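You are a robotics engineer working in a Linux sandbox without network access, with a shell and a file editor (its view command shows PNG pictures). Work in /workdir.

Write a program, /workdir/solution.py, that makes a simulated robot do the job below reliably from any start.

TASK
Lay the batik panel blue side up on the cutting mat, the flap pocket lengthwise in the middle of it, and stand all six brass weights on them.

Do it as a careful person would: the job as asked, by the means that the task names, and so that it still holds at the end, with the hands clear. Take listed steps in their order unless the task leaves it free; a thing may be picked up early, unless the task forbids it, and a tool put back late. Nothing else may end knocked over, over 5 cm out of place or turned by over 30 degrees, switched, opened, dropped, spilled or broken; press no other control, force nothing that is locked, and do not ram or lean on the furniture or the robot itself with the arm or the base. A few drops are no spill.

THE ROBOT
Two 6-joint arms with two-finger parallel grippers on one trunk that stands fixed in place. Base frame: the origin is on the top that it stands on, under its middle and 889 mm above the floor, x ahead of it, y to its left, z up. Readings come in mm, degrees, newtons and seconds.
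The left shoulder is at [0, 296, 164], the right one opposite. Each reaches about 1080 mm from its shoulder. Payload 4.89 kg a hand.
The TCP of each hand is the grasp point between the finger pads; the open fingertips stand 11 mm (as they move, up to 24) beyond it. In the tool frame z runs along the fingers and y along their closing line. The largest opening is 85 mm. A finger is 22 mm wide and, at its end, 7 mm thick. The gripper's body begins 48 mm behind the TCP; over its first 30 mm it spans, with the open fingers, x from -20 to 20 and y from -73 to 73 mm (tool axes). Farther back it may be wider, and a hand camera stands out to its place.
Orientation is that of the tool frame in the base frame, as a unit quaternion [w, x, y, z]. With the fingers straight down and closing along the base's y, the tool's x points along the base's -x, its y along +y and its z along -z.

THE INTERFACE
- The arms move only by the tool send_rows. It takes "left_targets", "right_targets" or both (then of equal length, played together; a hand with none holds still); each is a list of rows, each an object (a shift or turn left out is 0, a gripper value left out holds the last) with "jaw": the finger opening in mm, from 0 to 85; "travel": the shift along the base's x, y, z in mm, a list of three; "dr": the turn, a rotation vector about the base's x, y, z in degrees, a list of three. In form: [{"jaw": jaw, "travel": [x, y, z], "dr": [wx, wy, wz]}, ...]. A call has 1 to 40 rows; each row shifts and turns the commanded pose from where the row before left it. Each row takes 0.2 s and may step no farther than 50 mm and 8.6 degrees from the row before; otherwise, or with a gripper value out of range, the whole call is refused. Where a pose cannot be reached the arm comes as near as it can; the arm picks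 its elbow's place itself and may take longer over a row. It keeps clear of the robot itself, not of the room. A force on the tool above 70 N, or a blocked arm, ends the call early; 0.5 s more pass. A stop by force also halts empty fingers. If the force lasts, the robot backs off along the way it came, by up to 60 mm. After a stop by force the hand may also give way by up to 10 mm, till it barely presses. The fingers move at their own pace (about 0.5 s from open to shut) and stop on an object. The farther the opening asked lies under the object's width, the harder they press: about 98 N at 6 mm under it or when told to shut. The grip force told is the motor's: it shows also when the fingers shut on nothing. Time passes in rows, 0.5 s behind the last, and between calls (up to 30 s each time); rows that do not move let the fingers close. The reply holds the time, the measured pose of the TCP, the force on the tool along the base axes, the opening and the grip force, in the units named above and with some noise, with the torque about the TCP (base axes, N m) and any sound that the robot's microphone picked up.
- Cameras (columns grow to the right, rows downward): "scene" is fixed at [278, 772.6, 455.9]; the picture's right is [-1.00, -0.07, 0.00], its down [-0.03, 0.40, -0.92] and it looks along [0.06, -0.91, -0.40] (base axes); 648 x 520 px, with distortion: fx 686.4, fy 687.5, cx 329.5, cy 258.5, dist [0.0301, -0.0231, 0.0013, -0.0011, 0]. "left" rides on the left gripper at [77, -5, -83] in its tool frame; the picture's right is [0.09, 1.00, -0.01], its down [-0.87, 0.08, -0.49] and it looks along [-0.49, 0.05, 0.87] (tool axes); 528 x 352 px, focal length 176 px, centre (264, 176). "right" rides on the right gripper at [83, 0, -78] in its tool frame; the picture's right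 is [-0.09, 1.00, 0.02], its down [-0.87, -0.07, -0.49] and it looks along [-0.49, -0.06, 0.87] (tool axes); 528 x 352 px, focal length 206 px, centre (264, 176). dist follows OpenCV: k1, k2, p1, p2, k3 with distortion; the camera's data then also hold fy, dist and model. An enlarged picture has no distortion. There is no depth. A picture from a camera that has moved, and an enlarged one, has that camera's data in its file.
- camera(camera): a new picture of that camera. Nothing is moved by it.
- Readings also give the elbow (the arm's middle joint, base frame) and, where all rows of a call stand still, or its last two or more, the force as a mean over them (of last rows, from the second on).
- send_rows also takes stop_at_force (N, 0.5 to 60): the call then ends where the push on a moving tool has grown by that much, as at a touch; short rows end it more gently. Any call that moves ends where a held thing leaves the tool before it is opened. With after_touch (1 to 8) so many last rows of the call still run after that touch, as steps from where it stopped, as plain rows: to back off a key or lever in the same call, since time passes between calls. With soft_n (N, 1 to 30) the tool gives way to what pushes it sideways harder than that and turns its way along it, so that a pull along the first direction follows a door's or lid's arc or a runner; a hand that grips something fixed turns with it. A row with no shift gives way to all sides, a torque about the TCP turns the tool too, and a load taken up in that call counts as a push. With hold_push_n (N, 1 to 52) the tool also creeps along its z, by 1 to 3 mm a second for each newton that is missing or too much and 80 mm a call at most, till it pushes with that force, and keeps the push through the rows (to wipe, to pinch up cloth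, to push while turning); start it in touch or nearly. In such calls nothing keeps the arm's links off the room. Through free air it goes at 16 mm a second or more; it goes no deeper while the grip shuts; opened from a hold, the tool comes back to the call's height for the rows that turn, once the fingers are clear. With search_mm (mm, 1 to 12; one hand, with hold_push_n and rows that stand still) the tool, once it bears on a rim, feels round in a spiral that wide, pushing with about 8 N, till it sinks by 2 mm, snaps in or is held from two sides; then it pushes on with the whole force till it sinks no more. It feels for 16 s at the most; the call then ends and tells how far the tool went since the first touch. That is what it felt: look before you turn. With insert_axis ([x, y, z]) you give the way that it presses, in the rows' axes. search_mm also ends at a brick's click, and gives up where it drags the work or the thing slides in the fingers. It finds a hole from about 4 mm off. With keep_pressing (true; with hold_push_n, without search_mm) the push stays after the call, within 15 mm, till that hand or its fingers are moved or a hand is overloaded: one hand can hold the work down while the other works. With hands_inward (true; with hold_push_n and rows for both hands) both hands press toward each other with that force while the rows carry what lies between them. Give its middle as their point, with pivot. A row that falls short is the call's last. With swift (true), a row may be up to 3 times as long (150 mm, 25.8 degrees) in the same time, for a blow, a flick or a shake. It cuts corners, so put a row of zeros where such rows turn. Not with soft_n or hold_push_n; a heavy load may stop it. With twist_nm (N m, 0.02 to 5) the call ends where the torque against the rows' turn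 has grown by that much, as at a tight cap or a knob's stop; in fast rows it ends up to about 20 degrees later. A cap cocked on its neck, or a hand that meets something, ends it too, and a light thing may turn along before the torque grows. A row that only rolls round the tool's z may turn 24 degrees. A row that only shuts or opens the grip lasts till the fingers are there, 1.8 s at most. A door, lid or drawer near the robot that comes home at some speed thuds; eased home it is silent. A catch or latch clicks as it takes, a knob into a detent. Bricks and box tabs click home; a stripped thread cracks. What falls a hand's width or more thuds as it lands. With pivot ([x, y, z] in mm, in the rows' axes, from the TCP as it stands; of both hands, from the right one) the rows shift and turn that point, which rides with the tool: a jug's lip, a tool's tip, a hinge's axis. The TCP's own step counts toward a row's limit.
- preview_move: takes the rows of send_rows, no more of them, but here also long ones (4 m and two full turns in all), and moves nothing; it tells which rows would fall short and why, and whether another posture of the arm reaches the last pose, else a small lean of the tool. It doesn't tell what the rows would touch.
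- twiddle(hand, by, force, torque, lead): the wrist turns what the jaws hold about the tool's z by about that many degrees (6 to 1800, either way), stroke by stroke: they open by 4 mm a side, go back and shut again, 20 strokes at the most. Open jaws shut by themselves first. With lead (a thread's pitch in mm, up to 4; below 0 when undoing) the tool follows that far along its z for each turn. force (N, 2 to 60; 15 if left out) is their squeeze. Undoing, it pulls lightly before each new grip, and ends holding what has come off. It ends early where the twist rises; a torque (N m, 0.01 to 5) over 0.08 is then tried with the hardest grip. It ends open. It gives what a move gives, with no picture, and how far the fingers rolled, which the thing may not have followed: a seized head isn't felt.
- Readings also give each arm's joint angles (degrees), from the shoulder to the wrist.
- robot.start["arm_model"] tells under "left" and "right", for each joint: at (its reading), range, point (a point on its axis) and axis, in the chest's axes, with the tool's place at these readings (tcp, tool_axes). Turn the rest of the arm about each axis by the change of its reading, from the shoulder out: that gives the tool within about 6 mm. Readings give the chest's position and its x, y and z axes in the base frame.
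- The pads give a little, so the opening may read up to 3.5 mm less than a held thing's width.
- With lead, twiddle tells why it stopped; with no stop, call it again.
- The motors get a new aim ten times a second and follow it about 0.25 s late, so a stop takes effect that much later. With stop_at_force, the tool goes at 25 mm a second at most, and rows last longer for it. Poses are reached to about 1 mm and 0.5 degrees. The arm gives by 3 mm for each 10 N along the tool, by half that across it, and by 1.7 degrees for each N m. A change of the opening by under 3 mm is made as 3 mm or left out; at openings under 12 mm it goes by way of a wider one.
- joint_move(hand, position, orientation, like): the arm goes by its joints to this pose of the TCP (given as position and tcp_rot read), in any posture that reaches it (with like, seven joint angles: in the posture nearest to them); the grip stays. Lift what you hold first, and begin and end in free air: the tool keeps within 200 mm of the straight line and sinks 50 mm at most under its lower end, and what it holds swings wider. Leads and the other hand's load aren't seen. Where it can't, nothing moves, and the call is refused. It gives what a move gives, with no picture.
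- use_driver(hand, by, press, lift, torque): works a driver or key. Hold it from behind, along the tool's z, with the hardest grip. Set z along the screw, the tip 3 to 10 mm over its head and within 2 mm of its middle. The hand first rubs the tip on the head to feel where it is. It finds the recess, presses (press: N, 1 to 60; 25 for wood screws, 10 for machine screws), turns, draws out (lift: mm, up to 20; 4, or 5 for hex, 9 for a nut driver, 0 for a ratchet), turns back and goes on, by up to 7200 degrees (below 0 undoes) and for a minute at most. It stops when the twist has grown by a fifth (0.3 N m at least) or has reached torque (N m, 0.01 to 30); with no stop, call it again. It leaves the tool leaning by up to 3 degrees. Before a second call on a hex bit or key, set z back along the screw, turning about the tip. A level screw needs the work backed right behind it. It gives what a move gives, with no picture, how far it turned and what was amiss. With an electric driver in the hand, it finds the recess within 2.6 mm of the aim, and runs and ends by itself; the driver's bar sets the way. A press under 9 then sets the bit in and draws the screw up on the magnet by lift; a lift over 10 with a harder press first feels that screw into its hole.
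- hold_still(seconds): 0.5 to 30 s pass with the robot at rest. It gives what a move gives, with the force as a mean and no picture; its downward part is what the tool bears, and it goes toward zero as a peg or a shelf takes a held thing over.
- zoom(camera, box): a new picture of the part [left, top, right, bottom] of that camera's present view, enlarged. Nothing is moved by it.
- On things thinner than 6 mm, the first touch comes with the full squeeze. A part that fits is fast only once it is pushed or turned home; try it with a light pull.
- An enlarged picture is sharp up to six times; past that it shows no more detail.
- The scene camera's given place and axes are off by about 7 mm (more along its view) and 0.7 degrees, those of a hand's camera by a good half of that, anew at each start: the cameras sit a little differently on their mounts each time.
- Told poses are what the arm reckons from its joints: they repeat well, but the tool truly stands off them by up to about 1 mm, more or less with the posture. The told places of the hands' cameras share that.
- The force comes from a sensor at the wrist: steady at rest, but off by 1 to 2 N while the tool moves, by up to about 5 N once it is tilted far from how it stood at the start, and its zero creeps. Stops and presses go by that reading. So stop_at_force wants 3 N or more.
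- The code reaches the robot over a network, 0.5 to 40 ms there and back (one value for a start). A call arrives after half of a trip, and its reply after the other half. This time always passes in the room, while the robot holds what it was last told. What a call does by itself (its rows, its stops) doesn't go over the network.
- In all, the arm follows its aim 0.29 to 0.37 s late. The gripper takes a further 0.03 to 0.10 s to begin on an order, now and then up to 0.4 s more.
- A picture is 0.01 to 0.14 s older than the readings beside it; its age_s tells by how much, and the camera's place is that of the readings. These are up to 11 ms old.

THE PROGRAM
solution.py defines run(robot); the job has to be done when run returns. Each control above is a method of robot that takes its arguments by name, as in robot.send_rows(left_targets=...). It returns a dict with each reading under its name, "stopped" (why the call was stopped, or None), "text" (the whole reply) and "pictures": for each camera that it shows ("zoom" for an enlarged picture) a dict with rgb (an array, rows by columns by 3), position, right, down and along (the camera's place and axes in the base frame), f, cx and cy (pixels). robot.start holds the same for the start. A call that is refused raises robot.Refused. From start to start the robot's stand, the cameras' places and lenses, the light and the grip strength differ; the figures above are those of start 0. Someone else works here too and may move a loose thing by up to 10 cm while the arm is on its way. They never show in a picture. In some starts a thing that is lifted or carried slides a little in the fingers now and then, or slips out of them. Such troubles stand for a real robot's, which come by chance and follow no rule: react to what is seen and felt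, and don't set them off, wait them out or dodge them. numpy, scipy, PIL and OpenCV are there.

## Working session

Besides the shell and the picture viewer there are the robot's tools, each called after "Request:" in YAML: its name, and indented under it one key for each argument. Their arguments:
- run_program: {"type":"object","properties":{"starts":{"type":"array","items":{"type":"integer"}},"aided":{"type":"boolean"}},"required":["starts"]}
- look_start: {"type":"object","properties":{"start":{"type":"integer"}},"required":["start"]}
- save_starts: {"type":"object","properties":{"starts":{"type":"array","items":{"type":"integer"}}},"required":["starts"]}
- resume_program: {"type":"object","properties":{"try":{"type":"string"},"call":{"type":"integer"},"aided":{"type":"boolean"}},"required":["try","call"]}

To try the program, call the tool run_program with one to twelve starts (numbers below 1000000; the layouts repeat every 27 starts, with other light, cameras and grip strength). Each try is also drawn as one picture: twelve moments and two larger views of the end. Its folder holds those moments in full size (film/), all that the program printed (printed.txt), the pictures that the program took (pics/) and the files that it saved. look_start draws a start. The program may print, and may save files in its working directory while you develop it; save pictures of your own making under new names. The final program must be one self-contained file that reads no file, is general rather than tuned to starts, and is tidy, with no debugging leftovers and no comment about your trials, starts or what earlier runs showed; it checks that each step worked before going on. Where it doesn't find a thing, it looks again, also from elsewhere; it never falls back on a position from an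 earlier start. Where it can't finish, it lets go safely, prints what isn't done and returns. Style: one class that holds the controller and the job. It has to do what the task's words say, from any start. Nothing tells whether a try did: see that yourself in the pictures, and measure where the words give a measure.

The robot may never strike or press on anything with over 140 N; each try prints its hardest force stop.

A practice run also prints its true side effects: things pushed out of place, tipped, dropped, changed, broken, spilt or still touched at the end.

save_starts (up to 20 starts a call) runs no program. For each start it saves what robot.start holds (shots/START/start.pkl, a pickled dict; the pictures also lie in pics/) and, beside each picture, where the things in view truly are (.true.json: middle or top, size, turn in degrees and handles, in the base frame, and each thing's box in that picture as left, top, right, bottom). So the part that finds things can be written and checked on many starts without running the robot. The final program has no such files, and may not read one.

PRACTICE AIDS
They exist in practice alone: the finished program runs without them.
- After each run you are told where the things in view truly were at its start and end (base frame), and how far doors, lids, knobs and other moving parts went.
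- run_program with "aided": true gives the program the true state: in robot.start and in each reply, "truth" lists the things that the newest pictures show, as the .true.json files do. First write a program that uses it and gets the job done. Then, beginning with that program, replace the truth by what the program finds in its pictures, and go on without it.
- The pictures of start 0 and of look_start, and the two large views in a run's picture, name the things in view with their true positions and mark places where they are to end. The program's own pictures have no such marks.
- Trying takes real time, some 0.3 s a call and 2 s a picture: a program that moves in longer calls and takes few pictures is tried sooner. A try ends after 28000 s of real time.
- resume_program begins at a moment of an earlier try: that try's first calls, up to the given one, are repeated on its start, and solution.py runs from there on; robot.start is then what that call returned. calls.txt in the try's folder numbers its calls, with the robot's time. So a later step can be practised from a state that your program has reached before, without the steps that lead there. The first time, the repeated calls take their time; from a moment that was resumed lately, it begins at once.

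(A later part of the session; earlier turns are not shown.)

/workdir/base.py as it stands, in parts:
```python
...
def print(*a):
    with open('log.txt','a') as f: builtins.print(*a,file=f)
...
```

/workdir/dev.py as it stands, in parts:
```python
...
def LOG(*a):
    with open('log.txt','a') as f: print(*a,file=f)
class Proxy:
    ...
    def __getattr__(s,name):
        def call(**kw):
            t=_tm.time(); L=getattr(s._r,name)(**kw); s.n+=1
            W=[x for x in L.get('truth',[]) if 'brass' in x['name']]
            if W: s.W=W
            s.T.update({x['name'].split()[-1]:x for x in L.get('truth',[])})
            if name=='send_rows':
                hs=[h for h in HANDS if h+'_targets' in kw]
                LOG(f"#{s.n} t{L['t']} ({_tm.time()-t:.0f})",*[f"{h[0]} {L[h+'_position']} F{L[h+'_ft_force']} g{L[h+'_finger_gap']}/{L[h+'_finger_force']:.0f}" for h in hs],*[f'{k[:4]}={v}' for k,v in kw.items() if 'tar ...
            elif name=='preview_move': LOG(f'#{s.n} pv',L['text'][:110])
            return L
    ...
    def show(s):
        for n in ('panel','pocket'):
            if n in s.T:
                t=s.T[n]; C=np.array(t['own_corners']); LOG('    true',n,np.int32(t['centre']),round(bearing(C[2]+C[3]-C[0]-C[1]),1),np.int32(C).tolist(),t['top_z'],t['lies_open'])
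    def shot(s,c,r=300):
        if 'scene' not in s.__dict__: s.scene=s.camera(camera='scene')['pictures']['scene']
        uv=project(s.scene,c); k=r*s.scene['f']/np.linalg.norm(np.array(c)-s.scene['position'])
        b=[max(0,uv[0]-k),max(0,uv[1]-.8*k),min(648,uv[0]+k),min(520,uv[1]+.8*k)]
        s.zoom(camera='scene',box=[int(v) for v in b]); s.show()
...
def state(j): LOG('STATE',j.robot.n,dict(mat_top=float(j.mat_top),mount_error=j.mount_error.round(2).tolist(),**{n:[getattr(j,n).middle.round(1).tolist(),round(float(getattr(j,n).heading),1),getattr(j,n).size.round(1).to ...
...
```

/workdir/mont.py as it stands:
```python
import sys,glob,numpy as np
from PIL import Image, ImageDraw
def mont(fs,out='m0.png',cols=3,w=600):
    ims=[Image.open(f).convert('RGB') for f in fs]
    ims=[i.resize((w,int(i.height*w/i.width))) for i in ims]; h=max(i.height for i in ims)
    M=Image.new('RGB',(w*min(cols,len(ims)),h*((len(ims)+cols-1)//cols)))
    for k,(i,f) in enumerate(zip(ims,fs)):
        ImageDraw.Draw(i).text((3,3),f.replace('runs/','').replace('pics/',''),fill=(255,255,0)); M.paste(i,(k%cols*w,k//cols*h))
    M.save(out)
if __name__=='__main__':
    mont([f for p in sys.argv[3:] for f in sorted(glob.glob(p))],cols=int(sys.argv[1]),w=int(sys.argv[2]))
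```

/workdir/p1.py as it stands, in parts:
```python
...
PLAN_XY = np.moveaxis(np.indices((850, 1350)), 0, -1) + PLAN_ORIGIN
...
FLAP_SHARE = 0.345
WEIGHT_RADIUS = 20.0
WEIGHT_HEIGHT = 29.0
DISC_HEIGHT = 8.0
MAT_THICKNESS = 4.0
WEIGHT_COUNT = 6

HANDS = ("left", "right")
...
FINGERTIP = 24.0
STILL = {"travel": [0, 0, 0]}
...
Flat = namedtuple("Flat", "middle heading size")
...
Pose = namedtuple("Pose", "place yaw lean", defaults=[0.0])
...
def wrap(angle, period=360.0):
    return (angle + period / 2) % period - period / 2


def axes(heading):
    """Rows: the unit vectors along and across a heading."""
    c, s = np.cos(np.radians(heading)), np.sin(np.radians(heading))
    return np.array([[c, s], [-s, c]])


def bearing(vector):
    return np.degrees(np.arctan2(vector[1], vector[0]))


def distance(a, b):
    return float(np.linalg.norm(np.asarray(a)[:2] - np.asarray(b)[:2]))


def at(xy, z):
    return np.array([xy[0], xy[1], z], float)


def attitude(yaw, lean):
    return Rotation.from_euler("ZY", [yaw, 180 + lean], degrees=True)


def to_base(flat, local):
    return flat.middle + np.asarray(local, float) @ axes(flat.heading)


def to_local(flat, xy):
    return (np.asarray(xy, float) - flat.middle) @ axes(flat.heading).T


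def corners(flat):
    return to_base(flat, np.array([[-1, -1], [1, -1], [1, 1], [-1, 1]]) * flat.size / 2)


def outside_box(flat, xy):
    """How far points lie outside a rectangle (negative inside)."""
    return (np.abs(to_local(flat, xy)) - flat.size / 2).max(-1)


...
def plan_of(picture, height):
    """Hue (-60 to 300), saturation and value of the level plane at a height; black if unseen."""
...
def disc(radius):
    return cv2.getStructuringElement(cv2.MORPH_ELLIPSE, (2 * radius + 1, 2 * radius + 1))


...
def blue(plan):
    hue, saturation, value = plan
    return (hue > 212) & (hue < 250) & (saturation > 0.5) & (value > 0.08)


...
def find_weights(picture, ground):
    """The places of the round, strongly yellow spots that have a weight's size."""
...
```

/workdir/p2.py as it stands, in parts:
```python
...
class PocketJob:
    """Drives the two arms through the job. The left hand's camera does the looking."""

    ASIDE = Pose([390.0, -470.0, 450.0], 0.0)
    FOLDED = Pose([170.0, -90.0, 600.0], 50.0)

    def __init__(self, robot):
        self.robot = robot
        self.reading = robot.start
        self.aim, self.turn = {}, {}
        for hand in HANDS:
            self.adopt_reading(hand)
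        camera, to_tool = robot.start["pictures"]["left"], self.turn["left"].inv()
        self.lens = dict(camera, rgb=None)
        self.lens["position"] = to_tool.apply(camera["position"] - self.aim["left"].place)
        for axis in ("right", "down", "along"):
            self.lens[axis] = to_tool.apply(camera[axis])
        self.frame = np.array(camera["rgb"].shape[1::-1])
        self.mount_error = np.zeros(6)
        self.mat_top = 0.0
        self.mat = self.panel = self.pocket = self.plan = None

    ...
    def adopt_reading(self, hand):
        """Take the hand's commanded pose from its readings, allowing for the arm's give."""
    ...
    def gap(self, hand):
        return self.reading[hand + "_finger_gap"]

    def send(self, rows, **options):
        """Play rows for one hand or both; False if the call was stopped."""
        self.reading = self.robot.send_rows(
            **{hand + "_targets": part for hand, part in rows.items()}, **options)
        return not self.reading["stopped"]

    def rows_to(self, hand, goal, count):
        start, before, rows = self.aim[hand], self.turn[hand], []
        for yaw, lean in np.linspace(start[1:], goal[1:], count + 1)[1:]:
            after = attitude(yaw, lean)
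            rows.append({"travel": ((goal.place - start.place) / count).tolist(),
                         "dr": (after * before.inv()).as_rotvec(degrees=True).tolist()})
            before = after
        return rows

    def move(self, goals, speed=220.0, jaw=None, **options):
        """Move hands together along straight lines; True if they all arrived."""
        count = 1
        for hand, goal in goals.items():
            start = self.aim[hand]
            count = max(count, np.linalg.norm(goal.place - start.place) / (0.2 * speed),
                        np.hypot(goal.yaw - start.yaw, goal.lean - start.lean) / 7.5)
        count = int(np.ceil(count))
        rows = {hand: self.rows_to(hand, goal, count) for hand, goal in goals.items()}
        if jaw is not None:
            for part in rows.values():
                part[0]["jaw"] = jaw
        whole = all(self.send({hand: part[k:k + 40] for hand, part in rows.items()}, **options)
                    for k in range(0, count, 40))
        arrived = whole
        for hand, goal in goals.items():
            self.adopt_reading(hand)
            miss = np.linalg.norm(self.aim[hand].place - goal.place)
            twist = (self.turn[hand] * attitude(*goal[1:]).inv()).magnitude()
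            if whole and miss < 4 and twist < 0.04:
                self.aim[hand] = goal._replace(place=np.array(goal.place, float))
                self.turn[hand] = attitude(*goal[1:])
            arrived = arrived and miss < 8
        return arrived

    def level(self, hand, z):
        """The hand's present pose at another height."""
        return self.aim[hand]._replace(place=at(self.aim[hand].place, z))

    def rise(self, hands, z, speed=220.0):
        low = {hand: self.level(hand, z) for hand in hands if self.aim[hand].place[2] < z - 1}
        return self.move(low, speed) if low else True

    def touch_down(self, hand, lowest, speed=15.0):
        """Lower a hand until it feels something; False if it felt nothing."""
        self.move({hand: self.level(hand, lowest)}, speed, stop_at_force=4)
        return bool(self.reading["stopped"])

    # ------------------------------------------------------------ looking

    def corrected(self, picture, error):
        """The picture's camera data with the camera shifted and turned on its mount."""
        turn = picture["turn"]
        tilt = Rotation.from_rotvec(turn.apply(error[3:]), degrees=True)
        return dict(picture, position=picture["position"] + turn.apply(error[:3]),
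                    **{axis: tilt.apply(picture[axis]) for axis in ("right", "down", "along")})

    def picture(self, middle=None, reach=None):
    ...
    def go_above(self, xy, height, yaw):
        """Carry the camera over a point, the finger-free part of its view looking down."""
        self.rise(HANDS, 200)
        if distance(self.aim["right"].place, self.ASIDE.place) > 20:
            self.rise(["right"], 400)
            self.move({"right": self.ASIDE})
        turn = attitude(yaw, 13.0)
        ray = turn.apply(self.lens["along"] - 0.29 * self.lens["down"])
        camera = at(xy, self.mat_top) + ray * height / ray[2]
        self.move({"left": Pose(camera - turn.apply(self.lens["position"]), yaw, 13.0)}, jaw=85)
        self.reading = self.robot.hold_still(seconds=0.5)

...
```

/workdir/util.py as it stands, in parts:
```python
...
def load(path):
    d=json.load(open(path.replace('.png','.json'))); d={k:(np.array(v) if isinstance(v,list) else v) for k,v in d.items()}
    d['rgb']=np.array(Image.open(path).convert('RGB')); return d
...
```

```bash
cd /workdir; ls runs; ls runs/016_start8/pics/*zoom.png; python - <<'EOF'
import glob
from mont import mont
fs=[]
for s in (8,6,9):
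    z=sorted(glob.glob(f'runs/016_start{s}/pics/*zoom.png')); fs+=[z[4],z[5],z[8],z[9],z[10]]
mont(fs,cols=5,w=380)
EOF
sed -n 12,40p runs/016_start8/log.txt | grep -v true | cut -c1-200
```

```text
002_start1
003_start0
003_start3
004_start8
005_start8
006_start10
006_start2
006_start4
006_start6
006_start8
006_start9
007_start10
007_start28
007_start31
007_start33
007_start38
007_start7
008_start7
009_start38
009_start6
009_start7
009_start8
010_start2
010_start6
010_start8
010_start9
011_start6
012_start6
013_start6
014_start2
014_start6
014_start8
014_start9
015_start6
016_start2
016_start6
016_start8
016_start9
runs/016_start8/pics/017_zoom.png
runs/016_start8/pics/022_zoom.png
runs/016_start8/pics/025_zoom.png
runs/016_start8/pics/027_zoom.png
runs/016_start8/pics/028_zoom.png
runs/016_start8/pics/029_zoom.png
runs/016_start8/pics/033_zoom.png
runs/016_start8/pics/034_zoom.png
runs/016_start8/pics/040_zoom.png
runs/016_start8/pics/041_zoom.png
runs/016_start8/pics/042_zoom.png
#16 t25.9 (16) r [567.2, 143.1, 25.8] F[3.1, -3.1, 7.6] g8.4/1 hold=8 
#17 t27.5 (11) r [565.6, 143.6, 26.7] F[0.6, -0.3, 0.7] g2.4/32 
#19 t28.9 (10) l [312.2, 165.4, 59.8] F[1.7, -0.1, -0.6] g3.2/34 r [565.0, 146.2, 56.9] F[0.0, -0.5, -0.9] g2.4/30 
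#22 t31.4 (17) l [284.3, 13.4, 59.1] F[2.0, 0.4, -0.7] g3.2/34 r [539.2, 7.7, 57.0] F[-0.4, 0.9, 0.1] g2.4/31 
#26 t35.9 (32) l [249.7, -160.3, 34.6] F[1.3, 0.5, -0.2] g3.2/33 r [505.4, -171.5, 33.3] F[-0.1, 0.5, 0.3] g2.4/31 
#27 t36.9 (6) l [239.6, -169.8, 34.3] F[1.2, 0.0, -0.6] g36.4/0 r [516.2, -185.5, 33.3] F[-0.3, 1.2, 0.2] g36.4/0 
#30 t38.3 (5) l [239.6, -170.1, 30.4] F[0.7, 0.0, 1.6] g36.4/0 stop=4 row 4 (left hand): touch
#31 t39.6 (5) r [515.8, -185.7, 28.8] F[0.0, -0.2, 1.5] g36.4/1 stop=4 row 4 (right hand): touch
#32 t41.6 (11) l [225.8, -180.6, 26.4] F[2.5, 0.0, 2.0] g60.1/1 r [527.7, -198.6, 23.9] F[-2.4, 1.5, 3.0] g60.3/2 hold=4 
#33 t42.8 (5) l [225.3, -180.5, 56.6] F[1.1, 0.3, -0.6] g60.1/0 r [527.5, -199.0, 57.1] F[-0.6, 0.0, -0.2] g60.1/0 
```

View /workdir/m0.png

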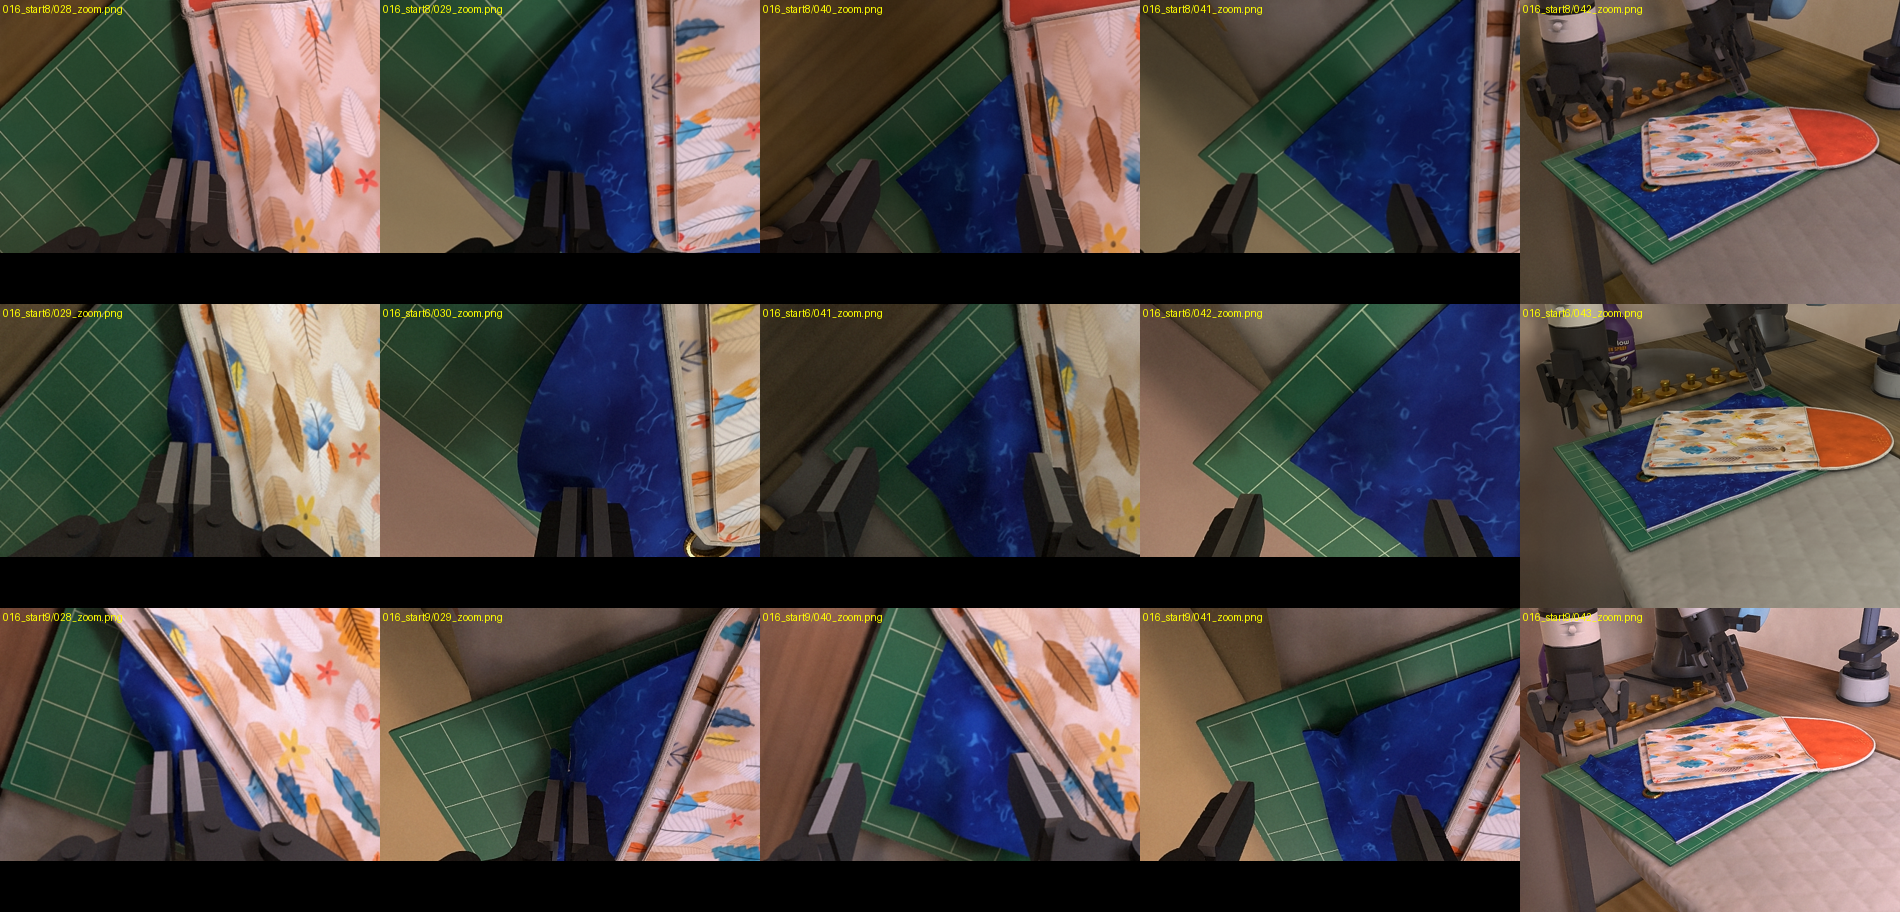

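```bash
cd /workdir && sed -n 17,27p runs/016_start8/calls.txt; grep -E "^#2[0-6]" runs/016_start6/log.txt runs/016_start9/log.txt runs/016_start2/log.txt | cut -c1-230; cat > e9.py <<'EOF'
def run(robot):
    row={'travel':[-3.2,-17.5,0]}
    L=robot.send_rows(left_targets=[row]*19,right_targets=[row]*19); LOG(L['text']); LOG(L['stopped'],list(L))
EOF
cat p1.py p2.py p3.py dev.py e9.py > solution.py
```

```text
17 27.5 s send_rows
18 27.5 s zoom
19 28.9 s send_rows
20 28.9 s camera
21 29.0 s zoom
22 31.4 s send_rows
23 31.4 s zoom
24 31.4 s zoom
25 31.5 s zoom
26 35.9 s send_rows
27 36.9 s send_rows
runs/016_start6/log.txt:#22 t40.4 (15) l [289.0, 99.6, 74.3] F[1.1, 1.9, -0.7] g3.2/41 r [542.8, 115.3, 71.6] F[-0.1, -0.4, -0.2] g2.1/38 
runs/016_start6/log.txt:#26 t45.1 (29) l [272.7, -77.1, 34.6] F[-0.3, 1.6, 0.6] g3.2/42 r [529.5, -67.7, 34.2] F[0.5, -0.4, 0.2] g2.1/38 
runs/016_start9/log.txt:#22 t40.2 (29) l [251.8, -168.5, 59.2] F[-0.8, 1.3, 0.6] g3.1/37 r [485.1, -211.2, 55.7] F[0.1, 0.3, -0.2] g2.7/32 
runs/016_start9/log.txt:#26 t41.8 (10) l [252.2, -157.5, 30.4] F[-1.3, -0.4, 3.1] g3.1/38 r [488.9, -200.5, 26.6] F[0.8, -0.3, 0.5] g2.7/32 
runs/016_start2/log.txt:#22 t33.1 (29) l [316.8, -109.5, 55.9] F[1.1, -0.6, -0.2] g3.2/20 r [542.3, -123.0, 52.4] F[0.3, 0.2, -0.1] g3.2/20 
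runs/016_start2/log.txt:#26 t34.0 (5) l [315.9, -114.3, 52.7] F[-0.1, -0.1, 0.2] g3.2/20 r [541.5, -130.7, 48.2] F[1.0, 0.8, 0.3] g3.2/20 
```

Request:
resume_program:
  try: "runs/016_start8"
  call: 21

```text
start 8: the program ran to its end; ended at 31 s after 1 calls; force stops 0; side effects: bag panel is still touched; picture: runs/017_start8/film.png
truly, at the start (base frame, mm): batik panel middle [448.0, 243.0, 0.0], its own corners [[297.0, 392.0, 0.0], [264.0, 123.0, 0.0], [607.0, 97.0, 0.0], [635.0, 359.0, 0.0]], 100% lying open; flap pocket middle [399.0, 253.0, 4.0], its own corners [[306.0, 428.0, 0.0], [205.0, 289.0, 0.0], [453.0, 91.0, 2.0], [570.0, 251.0, 3.0]], 100% lying open; brass pattern weight middle [199.0, -306.0, 17.0], turned -109.0 degrees; brass pattern weight middle [252.0, -309.0, 17.0], turned -93.0 degrees; brass pattern weight middle [305.0, -312.0, 17.0], turned -93.0 degrees; brass pattern weight middle [358.0, -314.0, 17.0], turned -93.0 degrees; brass pattern weight middle [411.0, -317.0, 17.0], turned -93.0 degrees; brass pattern weight middle [464.0, -320.0, 17.0], turned -93.0 degrees; green cutting mat middle [383.0, -84.0, 1.0], turned -93.0 degrees; small spray bottle middle [323.0, -522.0, 111.0], turned 40.0 degrees; wooden weight tray middle [331.0, -313.0, 4.0], turned -93.0 degrees
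truly, at the end (base frame, mm): batik panel middle [412.0, 89.0, 9.0], its own corners [[253.0, 228.0, 0.0], [276.0, -2.0, 15.0], [564.0, -11.0, 23.0], [592.0, 212.0, 0.0]], 96% lying open; flap pocket middle [363.0, 96.0, 9.0], its own corners [[261.0, 264.0, 0.0], [167.0, 122.0, 8.0], [424.0, -64.0, 20.0], [534.0, 102.0, 4.0]], 100% lying open; brass pattern weight middle [199.0, -306.0, 17.0], turned -109.0 degrees; brass pattern weight middle [252.0, -309.0, 17.0], turned -93.0 degrees; brass pattern weight middle [305.0, -312.0, 17.0], turned -93.0 degrees; brass pattern weight middle [358.0, -314.0, 17.0], turned -93.0 degrees; brass pattern weight middle [411.0, -317.0, 17.0], turned -93.0 degrees; brass pattern weight middle [464.0, -320.0, 17.0], turned -93.0 degrees; green cutting mat middle [383.0, -84.0, 1.0], turned -93.0 degrees; wooden weight tray middle [331.0, -313.0, 4.0], turned -93.0 degrees
```

```bash
cd /workdir && cut -c1-600 runs/017_start8/log.txt | grep -vE "elbow|chest|joint|torque|rot"
```

```text
t: 31.4
left_position: [283.4, 7.7, 59.0]
left_ft_force: [1.8, 0.4, -0.8]
left_finger_gap: 3.2
left_finger_force: 33.1
right_position: [538.6, -1.0, 57.8]
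right_ft_force: [-0.4, 0.5, 0.5]
right_finger_gap: 2.4
right_finger_force: 31.2
right hand out of reach, approached as far as the arm can: row 9 (row 9: the arm would meet the other arm; short by 11.0 mm and 0.0 degrees)
```

```bash
cd /workdir && python - <<'EOF' > lay.txt
import json,glob,numpy as np
out=[]
for s in range(14):
    T={}
    for f in glob.glob(f'shots/{s}/**/*.true.json',recursive=True):
        d=json.load(open(f)); d=d if isinstance(d,list) else d.get('things',d)
        for x in d: T[x['name'].split()[-1]]=x
    C=np.array(T['panel']['own_corners'])[:,:2]
    m=T['mat']; tk=[k for k in m if 'turn' in k or 'yaw' in k][0]
    out.append((s,C[1].tolist(),C[2].tolist(),m['centre'][:2],round((m[tk]+90+90)%180-90,1)))
print(out)
EOF
cat lay.txt; cat > e9.py <<EOF
LAY=$(cat lay.txt)
def tips(xy,z,yaw,lean=0.0):
    return Pose(at(xy,z)-attitude(yaw,lean).apply([-11*np.sign(lean),0,FINGERTIP]),yaw,lean)
def run(robot):
    j=PocketJob(robot)
    def pv(seq):
        aim,turn=dict(j.aim),dict(j.turn); rows={h:[] for h in HANDS}
        for g,n in seq:
            for h in HANDS:
                rows[h]+=j.rows_to(h,g[h],n); j.aim[h]=g[h]; j.turn[h]=attitude(*g[h][1:])
        j.aim,j.turn=aim,turn
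        t=robot.preview_move(left_targets=rows['left'],right_targets=rows['right'])['text']
        return 'ok' if 'every row is in reach' in t else t[:150]
    j.move({'left':Pose([330,200,250],-45),'right':Pose([560,-100,250],45)})
    for s,a,b,m,mh in LAY:
        a,b=np.array(a),np.array(b); hd=bearing(b-a); P=Flat((a+b)/2+134*axes(hd)[1],hd,np.array([343,268.])); T=Flat(np.array(m)+[5,0],mh,P.size)
        def poses(f,z,d,lean): return {h:tips(to_base(f,(P.size/2-d)*[k,-1]),z,f.heading+45*k,lean*(k<0)) for h,k in zip(HANDS,(-1,1))}
        LOG(s,'pinch',[pv([(poses(P,100,30,L),4),(poses(P,0,30,L),3),(poses(P,0,44,L),2)]) for L in (22,28)],'carry',[pv([(poses(P,30,44,L),4),(poses(T,30,44,L),12),(poses(T,0,25,L),2)]) for L in (0,8,14)])
EOF
cat p1.py p2.py p3.py dev.py e9.py > solution.py
```

```text
[(0, [297.0, 106.0], [640.0, 90.0], [429.0, -107.0], -1.0), (1, [262.0, 172.0], [606.0, 176.0], [406.0, -33.0], 0.0), (2, [295.0, 165.0], [638.0, 154.0], [430.0, -41.0], -3.0), (3, [251.0, 109.0], [594.0, 96.0], [377.0, -104.0], -1.0), (4, [232.0, 109.0], [575.0, 95.0], [362.0, -98.0], -3.0), (5, [306.0, 118.0], [649.0, 92.0], [425.0, -100.0], -3.0), (6, [257.0, 207.0], [600.0, 207.0], [398.0, 11.0], 2.0), (7, [251.0, 62.0], [592.0, 24.0], [370.0, -158.0], -4.0), (8, [264.0, 123.0], [607.0, 97.0], [383.0, -84.0], -3.0), (9, [290.0, 131.0], [627.0, 65.0], [388.0, -84.0], -10.0), (10, [299.0, 54.0], [636.0, -11.0], [391.0, -177.0], -10.0), (11, [294.0, 86.0], [635.0, 128.0], [453.0, -105.0], 8.0), (12, [300.0, 100.0], [640.0, 49.0], [416.0, -110.0], -5.0), (13, [296.0, 108.0], [636.0, 61.0], [401.0, -117.0], -6.0)]
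```

Request:
run_program:
  starts: [8]
  aided: true

```text
start 8: the program ran to its end; ended at 4 s after 71 calls; force stops 0; side effects: none; picture: runs/018_start8/film.png
truly, at the start (base frame, mm): batik panel middle [448.0, 243.0, 0.0], its own corners [[297.0, 392.0, 0.0], [264.0, 123.0, 0.0], [607.0, 97.0, 0.0], [635.0, 359.0, 0.0]], 100% lying open; flap pocket middle [399.0, 253.0, 4.0], its own corners [[306.0, 428.0, 0.0], [205.0, 289.0, 0.0], [453.0, 91.0, 2.0], [570.0, 251.0, 3.0]], 100% lying open; brass pattern weight middle [199.0, -306.0, 17.0], turned -109.0 degrees; brass pattern weight middle [252.0, -309.0, 17.0], turned -93.0 degrees; brass pattern weight middle [305.0, -312.0, 17.0], turned -93.0 degrees; brass pattern weight middle [358.0, -314.0, 17.0], turned -93.0 degrees; brass pattern weight middle [411.0, -317.0, 17.0], turned -93.0 degrees; brass pattern weight middle [464.0, -320.0, 17.0], turned -93.0 degrees; green cutting mat middle [383.0, -84.0, 1.0], turned -93.0 degrees; small spray bottle middle [323.0, -522.0, 111.0], turned 40.0 degrees; wooden weight tray middle [331.0, -313.0, 4.0], turned -93.0 degrees
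truly, at the end (base frame, mm): batik panel middle [448.0, 243.0, 0.0], its own corners [[297.0, 392.0, 0.0], [264.0, 123.0, 0.0], [607.0, 97.0, 0.0], [635.0, 359.0, 0.0]], 100% lying open; flap pocket middle [399.0, 253.0, 4.0], its own corners [[306.0, 428.0, 0.0], [205.0, 289.0, 0.0], [453.0, 91.0, 2.0], [570.0, 251.0, 3.0]], 100% lying open; brass pattern weight middle [199.0, -306.0, 17.0], turned -109.0 degrees; brass pattern weight middle [252.0, -309.0, 17.0], turned -93.0 degrees; brass pattern weight middle [305.0, -312.0, 17.0], turned -93.0 degrees; brass pattern weight middle [358.0, -314.0, 17.0], turned -93.0 degrees; brass pattern weight middle [411.0, -317.0, 17.0], turned -93.0 degrees; brass pattern weight middle [464.0, -320.0, 17.0], turned -93.0 degrees; green cutting mat middle [383.0, -84.0, 1.0], turned -93.0 degrees; wooden weight tray middle [331.0, -313.0, 4.0], turned -93.0 degrees
```

```bash
cd /workdir && cut -c1-500 runs/018_start8/log.txt
```

```text
0 pinch ['ok', 'ok'] carry ['ok', 'ok', 'ok']
1 pinch ['ok', 'left hand would fall short: row 9 (row 9: the arm would meet the other arm; short by 10.0 mm and 0.0 degrees; another posture of the arm reaches the l'] carry ['ok', 'ok', 'ok']
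2 pinch ['ok', 'left hand would fall short: row 9 (row 9: the arm would meet the other arm; short by 10.0 mm and 0.0 degrees; another posture of the arm reaches the l'] carry ['ok', 'ok', 'ok']
3 pinch ['ok', 'left hand would fall short: row 9 (row 9: the arm would meet the other arm; short by 10.0 mm and 0.0 degrees; another posture of the arm reaches the l'] carry ['ok', 'ok', 'ok']
4 pinch ['ok', 'ok'] carry ['ok', 'ok', 'ok']
5 pinch ['ok', 'left hand would fall short: row 9 (row 9: the arm would meet the other arm; short by 10.0 mm and 0.0 degrees; another posture of the arm reaches the l'] carry ['ok', 'ok', 'ok']
6 pinch ['ok', 'left hand would fall short: row 9 (row 9: the arm would meet the other arm; short by 9.0 mm and 0.0 degrees; another posture of the arm reaches the la'] carry ['ok', 'ok', 'ok']
7 pinch ['ok', 'ok'] carry ['ok', 'ok', 'ok']
8 pinch ['ok', 'left hand would fall short: row 9 (row 9: the arm would meet the other arm; short by 10.0 mm and 0.0 degrees; another posture of the arm reaches the l'] carry ['ok', 'ok', 'ok']
9 pinch ['ok', 'left hand would fall short: row 9 (row 9: the arm would meet the other arm; short by 7.0 mm and 0.0 degrees; another posture of the arm reaches the la'] carry ['ok', 'ok', 'ok']
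10 pinch ['ok', 'ok'] carry ['ok', 'ok', 'ok']
11 pinch ['ok', 'ok'] carry ['ok', 'ok', 'ok']
12 pinch ['ok', 'left hand would fall short: row 9 (row 9: the arm would meet the other arm; short by 10.0 mm and 0.0 degrees; another posture of the arm reaches the l'] carry ['ok', 'ok', 'ok']
13 pinch ['ok', 'left hand would fall short: row 9 (row 9: the arm would meet the other arm; short by 10.0 mm and 0.0 degrees; another posture of the arm reaches the l'] carry ['ok', 'ok', 'ok']
```

```bash
cd /workdir && cat e4.py | head -40; echo ------; cat e5.py | head -60; echo; cat tr.py | head -40; python - <<'EOF'
import json,glob
d=json.load(open(sorted(glob.glob('/workdir/shots/8/**/*scene*.true.json',recursive=True))[0]))
d=d if isinstance(d,list) else d.get('things',d)
for x in d[:3]: print(x)
EOF
```

```text
def run(robot):
    j = J(robot)
    j.move({'left':([440,250,450],ori(0,12),None),'right':([400,-150,450],ori(0,12),None)})
    j.zoomto('left',box(j.T['panel']['centre'],280,280),'a')
    j.zoomto('right',box(j.T['mat']['centre'],250,300),'b')
    W=sorted([w['centre'] for w in j.W]); t=j.T['tray']['centre']
    j.move({'left':([450,150,250],ori(-90,0),None),'right':([290,-150,560],ori(30,0),None)})
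    j.move({'left':([t[0],t[1]+40,200],ori(-90,0),None)})
    print(j.last['text'])
    j.zoomto('left',box(t,190,60),'c')
    j.zoomto('left',box(W[2],80,40),'d')
    for w in (W[0],W[1],W[-1]):
        for yaw,pitch in ((0,0),(-90,0),(-180,0),(-60,-15),(-180,-15),(0,15)):
            R=ori(yaw,pitch); p=at(w,w[2]+20)
            r=robot.preview_move(left_targets=[dict(travel=(p+[0,0,60]-j.pos('left')).tolist(),dr=(R*j.rot('left').inv()).as_rotvec(degrees=True).tolist(),jaw=40),dict(travel=[0,0,-60])])
            print('PV',w,yaw,pitch,{k:v for k,v in r.items() if k not in('truth','pictures')})
------
import re
def run(robot):
    j = J(robot)
    W=sorted([w['centre'] for w in j.W]); t=j.T['tray']['centre']
    def scan(h,w,yaws):
        for yaw in yaws:
            out=[]
            for pitch in (-35,-25,-12,0,12,25,35):
                R=ori(yaw,pitch); p=at(w,w[2]+20)
                r=robot.preview_move(**{h+'_targets':[dict(travel=(p+[0,0,40]-j.pos(h)).tolist(),dr=(R*j.rot(h).inv()).as_rotvec(degrees=True).tolist()),dict(travel=[0,0,-40])]})
                x=r['text']; m=re.search(r'\(row (\d): (.*?); short by ([\d.]+)',x)
                out.append('ok' if not m else m[1]+m[2].split()[-1][:4]+m[3][:-2])
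                if not m: ok=r
            print(h,yaw,' '.join(f'{o:10}' for o in out))
    j.move({'left':([450,150,250],ori(-90,0),32),'right':([170,-90,600],ori(50,0),32)})
    j.move({'left':([330,-250,120],ori(-90,0),32)})
    print(j.last['text'])
    print(robot.preview_move(left_targets=[dict(travel=[0,0,5])]))
    scan('left',W[0],range(-240,61,30))
    j.move({'left':([450,200,250],ori(-90,0),32)})
    j.move({'right':([350,-300,250],ori(0,0),32)})
    scan('right',W[0],range(-150,181,30))

import json,sys,numpy as np,pickle
for i in map(int,sys.argv[1:]):
    T={}
    for c in ('scene','left','right'):
        for t in json.load(open(f'shots/{i}/pics/000_{c}.true.json'))['things']:
            T[(t['name'],tuple(t.get('centre',t.get('top',[0]))))]=t
    s=pickle.load(open(f'shots/{i}/start.pkl','rb'))
    print('==',i,s['left_position'],s['right_position'],s['pictures']['scene']['position'],[round(s['pictures'][c]['f']) for c in ('scene','left','right')])
    W=[]
    for (n,c),t in T.items():
        I=lambda a:np.array(a).astype(int).tolist()
        if 'own_corners' in t: print('  ',n,I(c),I(np.array(t['own_corners'])[:,:2]),t['top_z'],t['lies_open'])
        elif 'brass' in n: W.append(t)
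        else: print('  ',n,I(c),I(t['size']),t['yaw'],t['foot_top_z'])
    print('   W',len(W),W[0]['centre'],W[-1]['centre'],W[0]['size'],W[0]['foot_top_z'])
{'name': 'batik panel', 'centre': [448.0, 243.0, 0.0], 'corners': [[635.0, 359.0, 0.0], [297.0, 392.0, 0.0], [264.0, 123.0, 0.0], [607.0, 97.0, 0.0]], 'top_z': 0.0, 'own_corners': [[297.0, 392.0, 0.0], [264.0, 123.0, 0.0], [607.0, 97.0, 0.0], [635.0, 359.0, 0.0]], 'lies_open': 1.0, 'box': [215, 341, 514, 541]}
{'name': 'flap pocket', 'centre': [399.0, 253.0, 4.0], 'corners': [[574.0, 244.0, 3.0], [272.0, 427.0, 0.0], [196.0, 323.0, 0.0], [461.0, 90.0, 2.0]], 'top_z': 11.0, 'own_corners': [[306.0, 428.0, 0.0], [205.0, 289.0, 0.0], [453.0, 91.0, 2.0], [570.0, 251.0, 3.0]], 'lies_open': 1.0, 'box': [291, 363, 593, 495]}
{'name': 'brass pattern weight', 'centre': [199.0, -306.0, 17.0], 'size': [40.0, 40.0, 29.0], 'yaw': -109.0, 'tilt': 0, 'foot_top_z': [3.0, 32.0], 'box': [246, 241, 265, 257]}
```

```bash
cd /workdir && cp p2.py p2_old.py && cp p3.py p3_old.py && python - <<'EOF'
s=open('p1.py').read()
s=s.replace('''WEIGHT_HEIGHT = 29.0
DISC_HEIGHT = 8.0
MAT_THICKNESS = 4.0
''','''DISC_HEIGHT = 8.0
KNOB_HEIGHT = 24.0
''')
s=s.replace('''def to_base(flat, local):''','''def rows_between(start, turn, goal, count):
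    """Equal steps from one pose, at which the tool has the given turn, to another."""
    rows = []
    for yaw, lean in np.linspace(start[1:], goal[1:], count + 1)[1:]:
        before, turn = turn, attitude(yaw, lean)
        rows.append({"travel": ((goal.place - start.place) / count).tolist(),
                     "dr": (turn * before.inv()).as_rotvec(degrees=True).tolist()})
    return rows


def to_base(flat, local):''')
open('p1.py','w').write(s)
s=open('p2.py').read()
a=s.index('    def rows_to('); b=s.index('    def move(')
s=s[:a]+s[b:]
s=s.replace('''        rows = {hand: self.rows_to(hand, goal, count) for hand, goal in goals.items()}
''','''        rows = {hand: rows_between(self.aim[hand], self.turn[hand], goal, count)
                for hand, goal in goals.items()}
''')
s=s.replace('''        self.mat_top = 0.0
''','''        self.parking = self.ASIDE
        self.mat_top = 0.0
''')
s=s.replace('''    # ------------------------------------------------------------ looking
''','''    def set_jaws(self, hands, opening):
        whole = self.send({hand: [{"jaw": opening}] for hand in hands})
        for hand in hands:
            self.adopt_reading(hand)
        return whole

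    def in_reach(self, poses):
        """Whether the left hand can go through these poses."""
        rows, start, turn = [], self.aim["left"], self.turn["left"]
        for pose in poses:
            rows += rows_between(start, turn, pose, 6)
            start, turn = pose, attitude(*pose[1:])
        return "every row is in reach" in self.robot.preview_move(left_targets=rows)["text"]

    def park_right_hand(self):
        if distance(self.aim["right"].place, self.parking.place) > 20:
            self.rise(["right"], 400)
            self.move({"right": self.parking})

    # ------------------------------------------------------------ looking
''')
s=s.replace('''        if distance(self.aim["right"].place, self.ASIDE.place) > 20:
            self.rise(["right"], 400)
            self.move({"right": self.ASIDE})
        turn = attitude''','''        self.park_right_hand()
        turn = attitude''')
open('p2.py','w').write(s)
EOF
cat > p3.py <<'EOF'

    def cloth_has_moved(self):
        """Whether the blue that the hands see close by differs from that of the last survey."""
        for hand in HANDS:
            picture = self.robot.camera(camera=hand)["pictures"][hand]
            without_fingers = picture["rgb"][:int(picture["cy"])]
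            plan = plan_of(dict(picture, rgb=without_fingers), self.mat_top)
            near = np.linalg.norm(PLAN_XY - self.aim[hand].place[:2], axis=-1) < 150
            seen = np.minimum(plan[2], self.plan[2]) > 0.08
            changed = near & seen & (blue(plan) != blue(self.plan))
            if cv2.erode(np.uint8(changed), disc(5)).sum() > 60:
                return True
        return False

    def survey_weights(self):
        """Look on the mat and round it until all weights are found or the viewpoints run out."""
        found = []
        for height, yaw in ((380, -90), (420, -60), (330, -120)):
            for shift in ((0, 0), (-40, -220), (0, 220), (40, -340)):
                xy = to_base(self.mat, shift)
                self.go_above(xy, height, yaw)
                for weight in find_weights(self.picture(xy, (280, 180)), self.mat_top):
                    if all(distance(weight, other) > 30 for other in found):
                        found.append(weight)
                if len(found) >= WEIGHT_COUNT:
                    return found
        return found

    # ------------------------------------------------------------ cloth

    def tips_at(self, xy, height, yaw, lean):
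        """The pose with the shut fingertips over a point, at a height above the mat's top."""
        middle = at(xy, self.mat_top + height + 11 * abs(np.sin(np.radians(lean))))
        return Pose(middle - attitude(yaw, lean).apply([0, 0, FINGERTIP]), yaw, lean)

    def work_fingers(self, drifts, opening, push):
        """Bear on cloth and step the jaws to an opening while each hand drifts along."""
        rows = {}
        for hand, drift in drifts.items():
            steps = np.linspace(self.gap(hand), opening, 7)[1:].tolist()
            travel = (at(drift, 0) / len(steps)).tolist()
            rows[hand] = [STILL] * 3 + [{"jaw": jaw, "travel": travel} for jaw in steps] + [STILL]
        self.send(rows, hold_push_n=push)
        for hand in drifts:
            self.adopt_reading(hand)

    def holds(self, hand):
        return 0.6 < self.gap(hand) < 24 and self.reading[hand + "_finger_force"] > 4

    def pinch(self, hand, push, drift):
        """Gather a fold between the fingers; True if it is held.

        The hand eases off the top before the full squeeze, which would wedge the cloth against it.
        """
        self.work_fingers({hand: drift}, 10, push)
        ease = self.reading[hand + "_position"][2] + 2.5 - self.aim[hand].place[2]
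        self.send({hand: [{"travel": [0, 0, float(ease)]}, STILL, STILL, {"jaw": 0}]})
        self.adopt_reading(hand)
        return self.holds(hand)

    def take_cloth(self, poses, opening, push, drifts):
        """Pinch cloth with both hands at poses(height); True if both hold it."""
        self.move({"left": poses(110)["left"]}, jaw=opening)
        self.move({"right": poses(200)["right"]}, jaw=opening)
        if not self.move(poses(30), 150) or (self.wary and self.cloth_has_moved()):
            return False
        self.move(poses(18), 60)
        return (all(self.touch_down(hand, self.mat_top + 5) for hand in HANDS)
                and all(self.pinch(hand, push, drifts[hand]) for hand in HANDS[::-1]))

    def carry(self, goals, speed, **options):
        """Move with a load; True if the hands arrived and still hold it."""
        return self.move(goals, speed, **options) and all(map(self.holds, goals))

    def let_go(self):
        """Lower whatever the hands hold to the work top, open them and draw them up."""
        holding = [hand for hand in HANDS if self.holds(hand)]
        low = self.mat_top + FINGERTIP
        if holding:
            floor = {hand: self.level(hand, min(self.aim[hand].place[2], low + 10))
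                     for hand in holding}
            self.move(floor, 25, stop_at_force=6)
            self.set_jaws(holding, 50)
        self.rise(HANDS, low + 60, 80)

    def pull_panel(self, firmness):
        """Draw the panel, and the pocket lying on it, onto the mat by its two leading corners.

        Each corner is gathered along its diagonal, so that the rest of the cloth stays flat. The
        left hand leans away from its shoulder to do so: a tightly bent arm judders as it presses.
        """
        panel = self.panel
        target = Flat(to_base(self.mat, [5, 2]), self.mat.heading, panel.size)
        side = {"left": -1, "right": 1}

        def inward(flat, length):
            return {hand: length * axes(flat.heading + 90 + 45 * side[hand])[0] for hand in HANDS}

        def poses(flat, height, gathered, lean):
            insets, leans = {"left": (23, 36), "right": (28, 30)}, {"left": lean, "right": 0}
            return {hand: self.tips_at(
                to_base(flat, (flat.size / 2 - insets[hand]) * [side[hand], -1])
                + inward(flat, gathered)[hand], height, flat.heading + 45 * side[hand], leans[hand])
                for hand in HANDS}

        if self.take_cloth(lambda height: poses(panel, height, 3 * firmness, 20), 45,
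                           8 + firmness, inward(panel, 20)):
            gathered, start = 21 + 3 * firmness, self.aim["left"].place
            beyond = target._replace(middle=to_base(target, [0, -10]))
            arrived = (self.carry(poses(panel, 30, gathered + 1, 8), 50)
                       and self.carry(poses(beyond, 30, gathered + 1, 0), 90)
                       and self.move(poses(target, 7, gathered, 0), 50))
            self.panel = panel._replace(middle=panel.middle + (self.aim["left"].place - start)[:2])
            if arrived:
                self.move(poses(target, 7, gathered - 14, 0), 50, jaw=36)
                for hand in HANDS:
                    self.touch_down(hand, self.mat_top + 10)
                self.work_fingers(inward(target, -18), 60, 4)
        self.let_go()

    def pocket_place(self):
        """Where the pocket is to lie: its bulk, not its thin flap, marks its middle."""
        return Flat(to_base(self.panel, [-0.072 * self.pocket.size[0], 0]), self.panel.heading,
                    self.pocket.size)

    def shift_pocket(self, firmness):
        """Lift the pocket by its mouth and its closed end and lay it along the panel's middle."""
        pocket, target = self.pocket, self.pocket_place()
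        mouth, end = (FLAP_SHARE - 0.5) * pocket.size[0] + 25, pocket.size[0] / 2 - 34

        def poses(flat, height, splay=0.0, slack=0.0):
            grips = {"left": (mouth + slack, -8 * splay), "right": (end - slack, 12 * splay)}
            return {hand: self.tips_at(to_base(flat, [along, 0]), height, flat.heading, lean)
                    for hand, (along, lean) in grips.items()}

        if (self.take_cloth(lambda height: poses(pocket, height), 62 + 3 * firmness,
                            10 + firmness, dict.fromkeys(HANDS, (0, 0)))
                and self.carry(poses(pocket, 90, 0.5, 3), 60)
                and self.carry(poses(target, 90, 1, 3), 80)):
            self.carry(poses(target, 30, 1), 50)
        self.let_go()

    def panel_on_mat(self, margin):
        return outside_box(self.mat, corners(self.panel)).max() < margin

    def pocket_centred(self, margin):
        place = self.pocket_place()
        return (distance(self.pocket.middle, place.middle) < 11 + margin
                and abs(wrap(self.pocket.heading - place.heading)) < 4 + margin / 2)

    def lay_cloth(self):
        """Bring the panel onto the mat and then the pocket to its middle, looking after each move."""
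        firmness = 0
        for attempt in range(10):
            before = self.panel, self.pocket
            self.survey(["mat"], self.mat.middle)
            self.survey(["panel", "pocket"], self.panel.middle + [-30, 15])
            self.wary = attempt == 0 or any(distance(old.middle, new.middle) > 6 for old, new
                                            in zip(before, (self.panel, self.pocket)))
            firmness = 0 if self.wary else min(firmness + 1, 3)
            if not self.panel_on_mat(attempt):
                self.pull_panel(firmness)
            elif not self.pocket_centred(attempt):
                self.shift_pocket(firmness)
            else:
                return
        raise RuntimeError("the cloth would not come to lie in its place")

    # ------------------------------------------------------------ weights

    def knob_at(self, xy, height, yaw, lean):
        """The pose that holds a weight by its knob, its foot at a height above the mat's top."""
        knob = at(xy, self.mat_top + height + KNOB_HEIGHT)
        return Pose(knob - attitude(yaw, lean).apply([0, 0, 12 + abs(lean) / 8]), yaw, lean)

    def weight_spots(self):
        """Four places on the pocket's body and the panel's two corners beside the flap."""
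        spots = [to_base(self.pocket, self.pocket.size * (along, across))
                 for along in (0.02, 0.34) for across in (0.24, -0.24)]
        spots += [to_base(self.panel, (self.panel.size / 2 - 25) * (-1, side)) for side in (1, -1)]
        return spots

    def move_weight(self, xy, spot):
        """Pick up the weight near a point and stand it on a spot; True if all went as felt."""
        for grasp in self.GRASPS:
            way = ((xy, 65), (xy, 0), (xy, 48), (spot, 48), (spot, 0))
            if self.in_reach([self.knob_at(*point, *grasp) for point in way]):
                break
        else:
            return False

        def pose(point, height):
            return {"left": self.knob_at(point, height, *grasp)}

        self.move(pose(xy, 65), jaw=34)
        seen = find_weights(self.picture(xy, (70, 70)), self.mat_top)
        xy = next((weight for weight in seen if distance(weight, xy) < 22), None)
        if xy is None:
            return False
        self.move(pose(xy, 30), 100)
        if self.touch_down("left", pose(xy, 0)["left"].place[2], 25):
            self.rise(["left"], self.aim["left"].place[2] + 4)
        self.set_jaws(["left"], 0)
        stood = (self.holds("left") and self.gap("left") > 10
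                 and self.carry(pose(xy, 48), 100) and self.carry(pose(spot, 48), 150)
                 and self.carry(pose(spot, 18), 100)
                 and self.touch_down("left", pose(spot, -10)["left"].place[2]))
        if stood:
            self.set_jaws(["left"], 34)
        self.let_go()
        self.rise(["left"], pose(xy, 65)["left"].place[2])
        return stood

    def stand_weights(self):
        """Fill the spots, farthest first, looking round anew after a mishap and at the end."""
        self.move({"left": Pose(at(self.mat.middle + [50, 200], 240), -90)})
        self.parking = self.FOLDED
        spots = self.weight_spots()
        for _ in range(10):
            weights = self.survey_weights()
            loose = [w for w in weights if all(distance(w, spot) > 14 for spot in spots)]
            empty = [spot for spot in spots if all(distance(w, spot) > 14 for w in weights)]
            if not empty:
                return
            if not loose:
                raise RuntimeError(f"could not find {len(empty)} of the weights")
            empty.sort(key=lambda spot: -min(distance(w, spot) for w in loose))
            for spot in empty[:len(loose)]:
                nearest = np.argmin([distance(w, spot) for w in loose])
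                if not self.move_weight(loose.pop(nearest), spot):
                    break
        raise RuntimeError("the weights would not all come to stand on the cloth")

    # ------------------------------------------------------------ the job

    def do(self):
        steps = [("finding the things", self.get_bearings),
                 ("laying panel and pocket", self.lay_cloth),
                 ("standing the weights on them", self.stand_weights)]
        try:
            while steps:
                steps[0][1]()
                steps.pop(0)
        except (RuntimeError, self.robot.Refused) as trouble:
            print(f"Not done: {'; '.join(name for name, _ in steps)} ({trouble}).")
        else:
            print("Done: the panel lies on the mat, the pocket on it, and six weights on them.")
        self.let_go()
        self.rise(HANDS, 200)
EOF
cat > p4.py <<'EOF'


def run(robot):
    PocketJob(robot).do()
EOF
python - <<'EOF'
s=open('/workdir/p2.py').read()
s=s.replace('''    FOLDED = Pose([170.0, -90.0, 600.0], 50.0)
''','''    FOLDED = Pose([170.0, -90.0, 600.0], 50.0)
    # Yaw and lean of the left hand for taking a weight, the plainest first.
    GRASPS = [(-90, 0), (-135, 0), (-45, 0), (-60, -15), (-180, 0), (-160, -15), (-60, -28),
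              (-170, -25), (-180, -35), (0, 15), (0, 30)]
''').replace('''    ASIDE = Pose''','''    # Where the right hand waits: while the cloth is surveyed, and while the weights are fetched.
    ASIDE = Pose''').replace('''        self.parking = self.ASIDE
''','''        self.parking = self.ASIDE
        self.wary = True
''')
open('/workdir/p2.py','w').write(s)
s=open('/workdir/dev.py').read()
s=s.replace(""".replace('the force on the tool changed by as much as was asked','touch'))""",""".replace('the force on the tool changed by as much as was asked','touch'),*[l[:150] for l in L['text'].split('\\n') if 'out of reach' in l or 'sound' in l or 'heard' in l])""")
s=s.replace("if W: s.W=W","s.W=W")
open('/workdir/dev.py','w').write(s)
EOF
cat > full.py <<'EOF'
def trueW(R): return [(*np.int32(w['centre']).tolist(),w.get('tilt')) for w in R.W]
class Dev(PocketJob):
    def survey(s,names,xy):
        super().survey(names,xy)
        if 'panel' in names: seen(s); s.robot.show(); state(s)
    def cloth_has_moved(s):
        r=super().cloth_has_moved(); LOG('@ moved?',r); return r
    def pull_panel(s,f): LOG('@ pull_panel',f); return super().pull_panel(f)
    def shift_pocket(s,f): LOG('@ shift_pocket',f); return super().shift_pocket(f)
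    def pinch(s,h,*a):
        r=super().pinch(h,*a); LOG('@ pinch',h,r,s.gap(h),s.reading[h+'_finger_force']); return r
    def survey_weights(s):
        r=super().survey_weights(); LOG('@ weights',np.int32(r).tolist(),'true',trueW(s.robot)); return r
    def move_weight(s,xy,spot):
        r=super().move_weight(xy,spot); LOG('@ move_weight',xy,spot,r,np.round(s.aim['left'][1:])); return r
def verdict(R):
    T=R.T; C=np.array(T['panel']['own_corners'])[:,:2]; D=np.array(T['pocket']['own_corners'])[:,:2]
    hd=lambda C: bearing(C[2]+C[3]-C[0]-C[1])
    M=Flat(np.array(T['mat']['centre'][:2]),T['mat']['yaw']+90,np.array(sorted(T['mat']['size'][:2])[::-1])); P=Flat(np.array(T['panel']['centre'][:2]),hd(C),np.array([343,270.]))
    LOG('@ VERDICT overhang',outside_box(M,C).max().round(),'pocket',to_local(P,T['pocket']['centre'][:2]),round(wrap(hd(D)-hd(C)),1),'open',T['panel']['lies_open'],T['pocket']['lies_open'],'tops',T['panel']['top_z']-T['mat']['foot_top_z'][1],T['pocket']['top_z']-T['mat']['foot_top_z'][1],'W',[(*np.int32(to_local(P,w['centre'][:2])).tolist(),int(w['centre'][2]-14-T['mat']['foot_top_z'][1]),w.get('tilt')) for w in R.W])
def run(robot):
    R=Proxy(robot); j=Dev(R); j.do(); j.go_above(j.mat.middle,420,-90); j.picture(j.mat.middle,(260,190)); verdict(R); R.shot(at(j.mat.middle,0),240)
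EOF
cat > mk.sh <<'EOF'
#!/bin/sh
cat p1.py p2.py p3.py dev.py full.py "$@" > solution.py && python -m py_compile solution.py
EOF
chmod +x mk.sh; ./mk.sh
```

```text
(no output)
```

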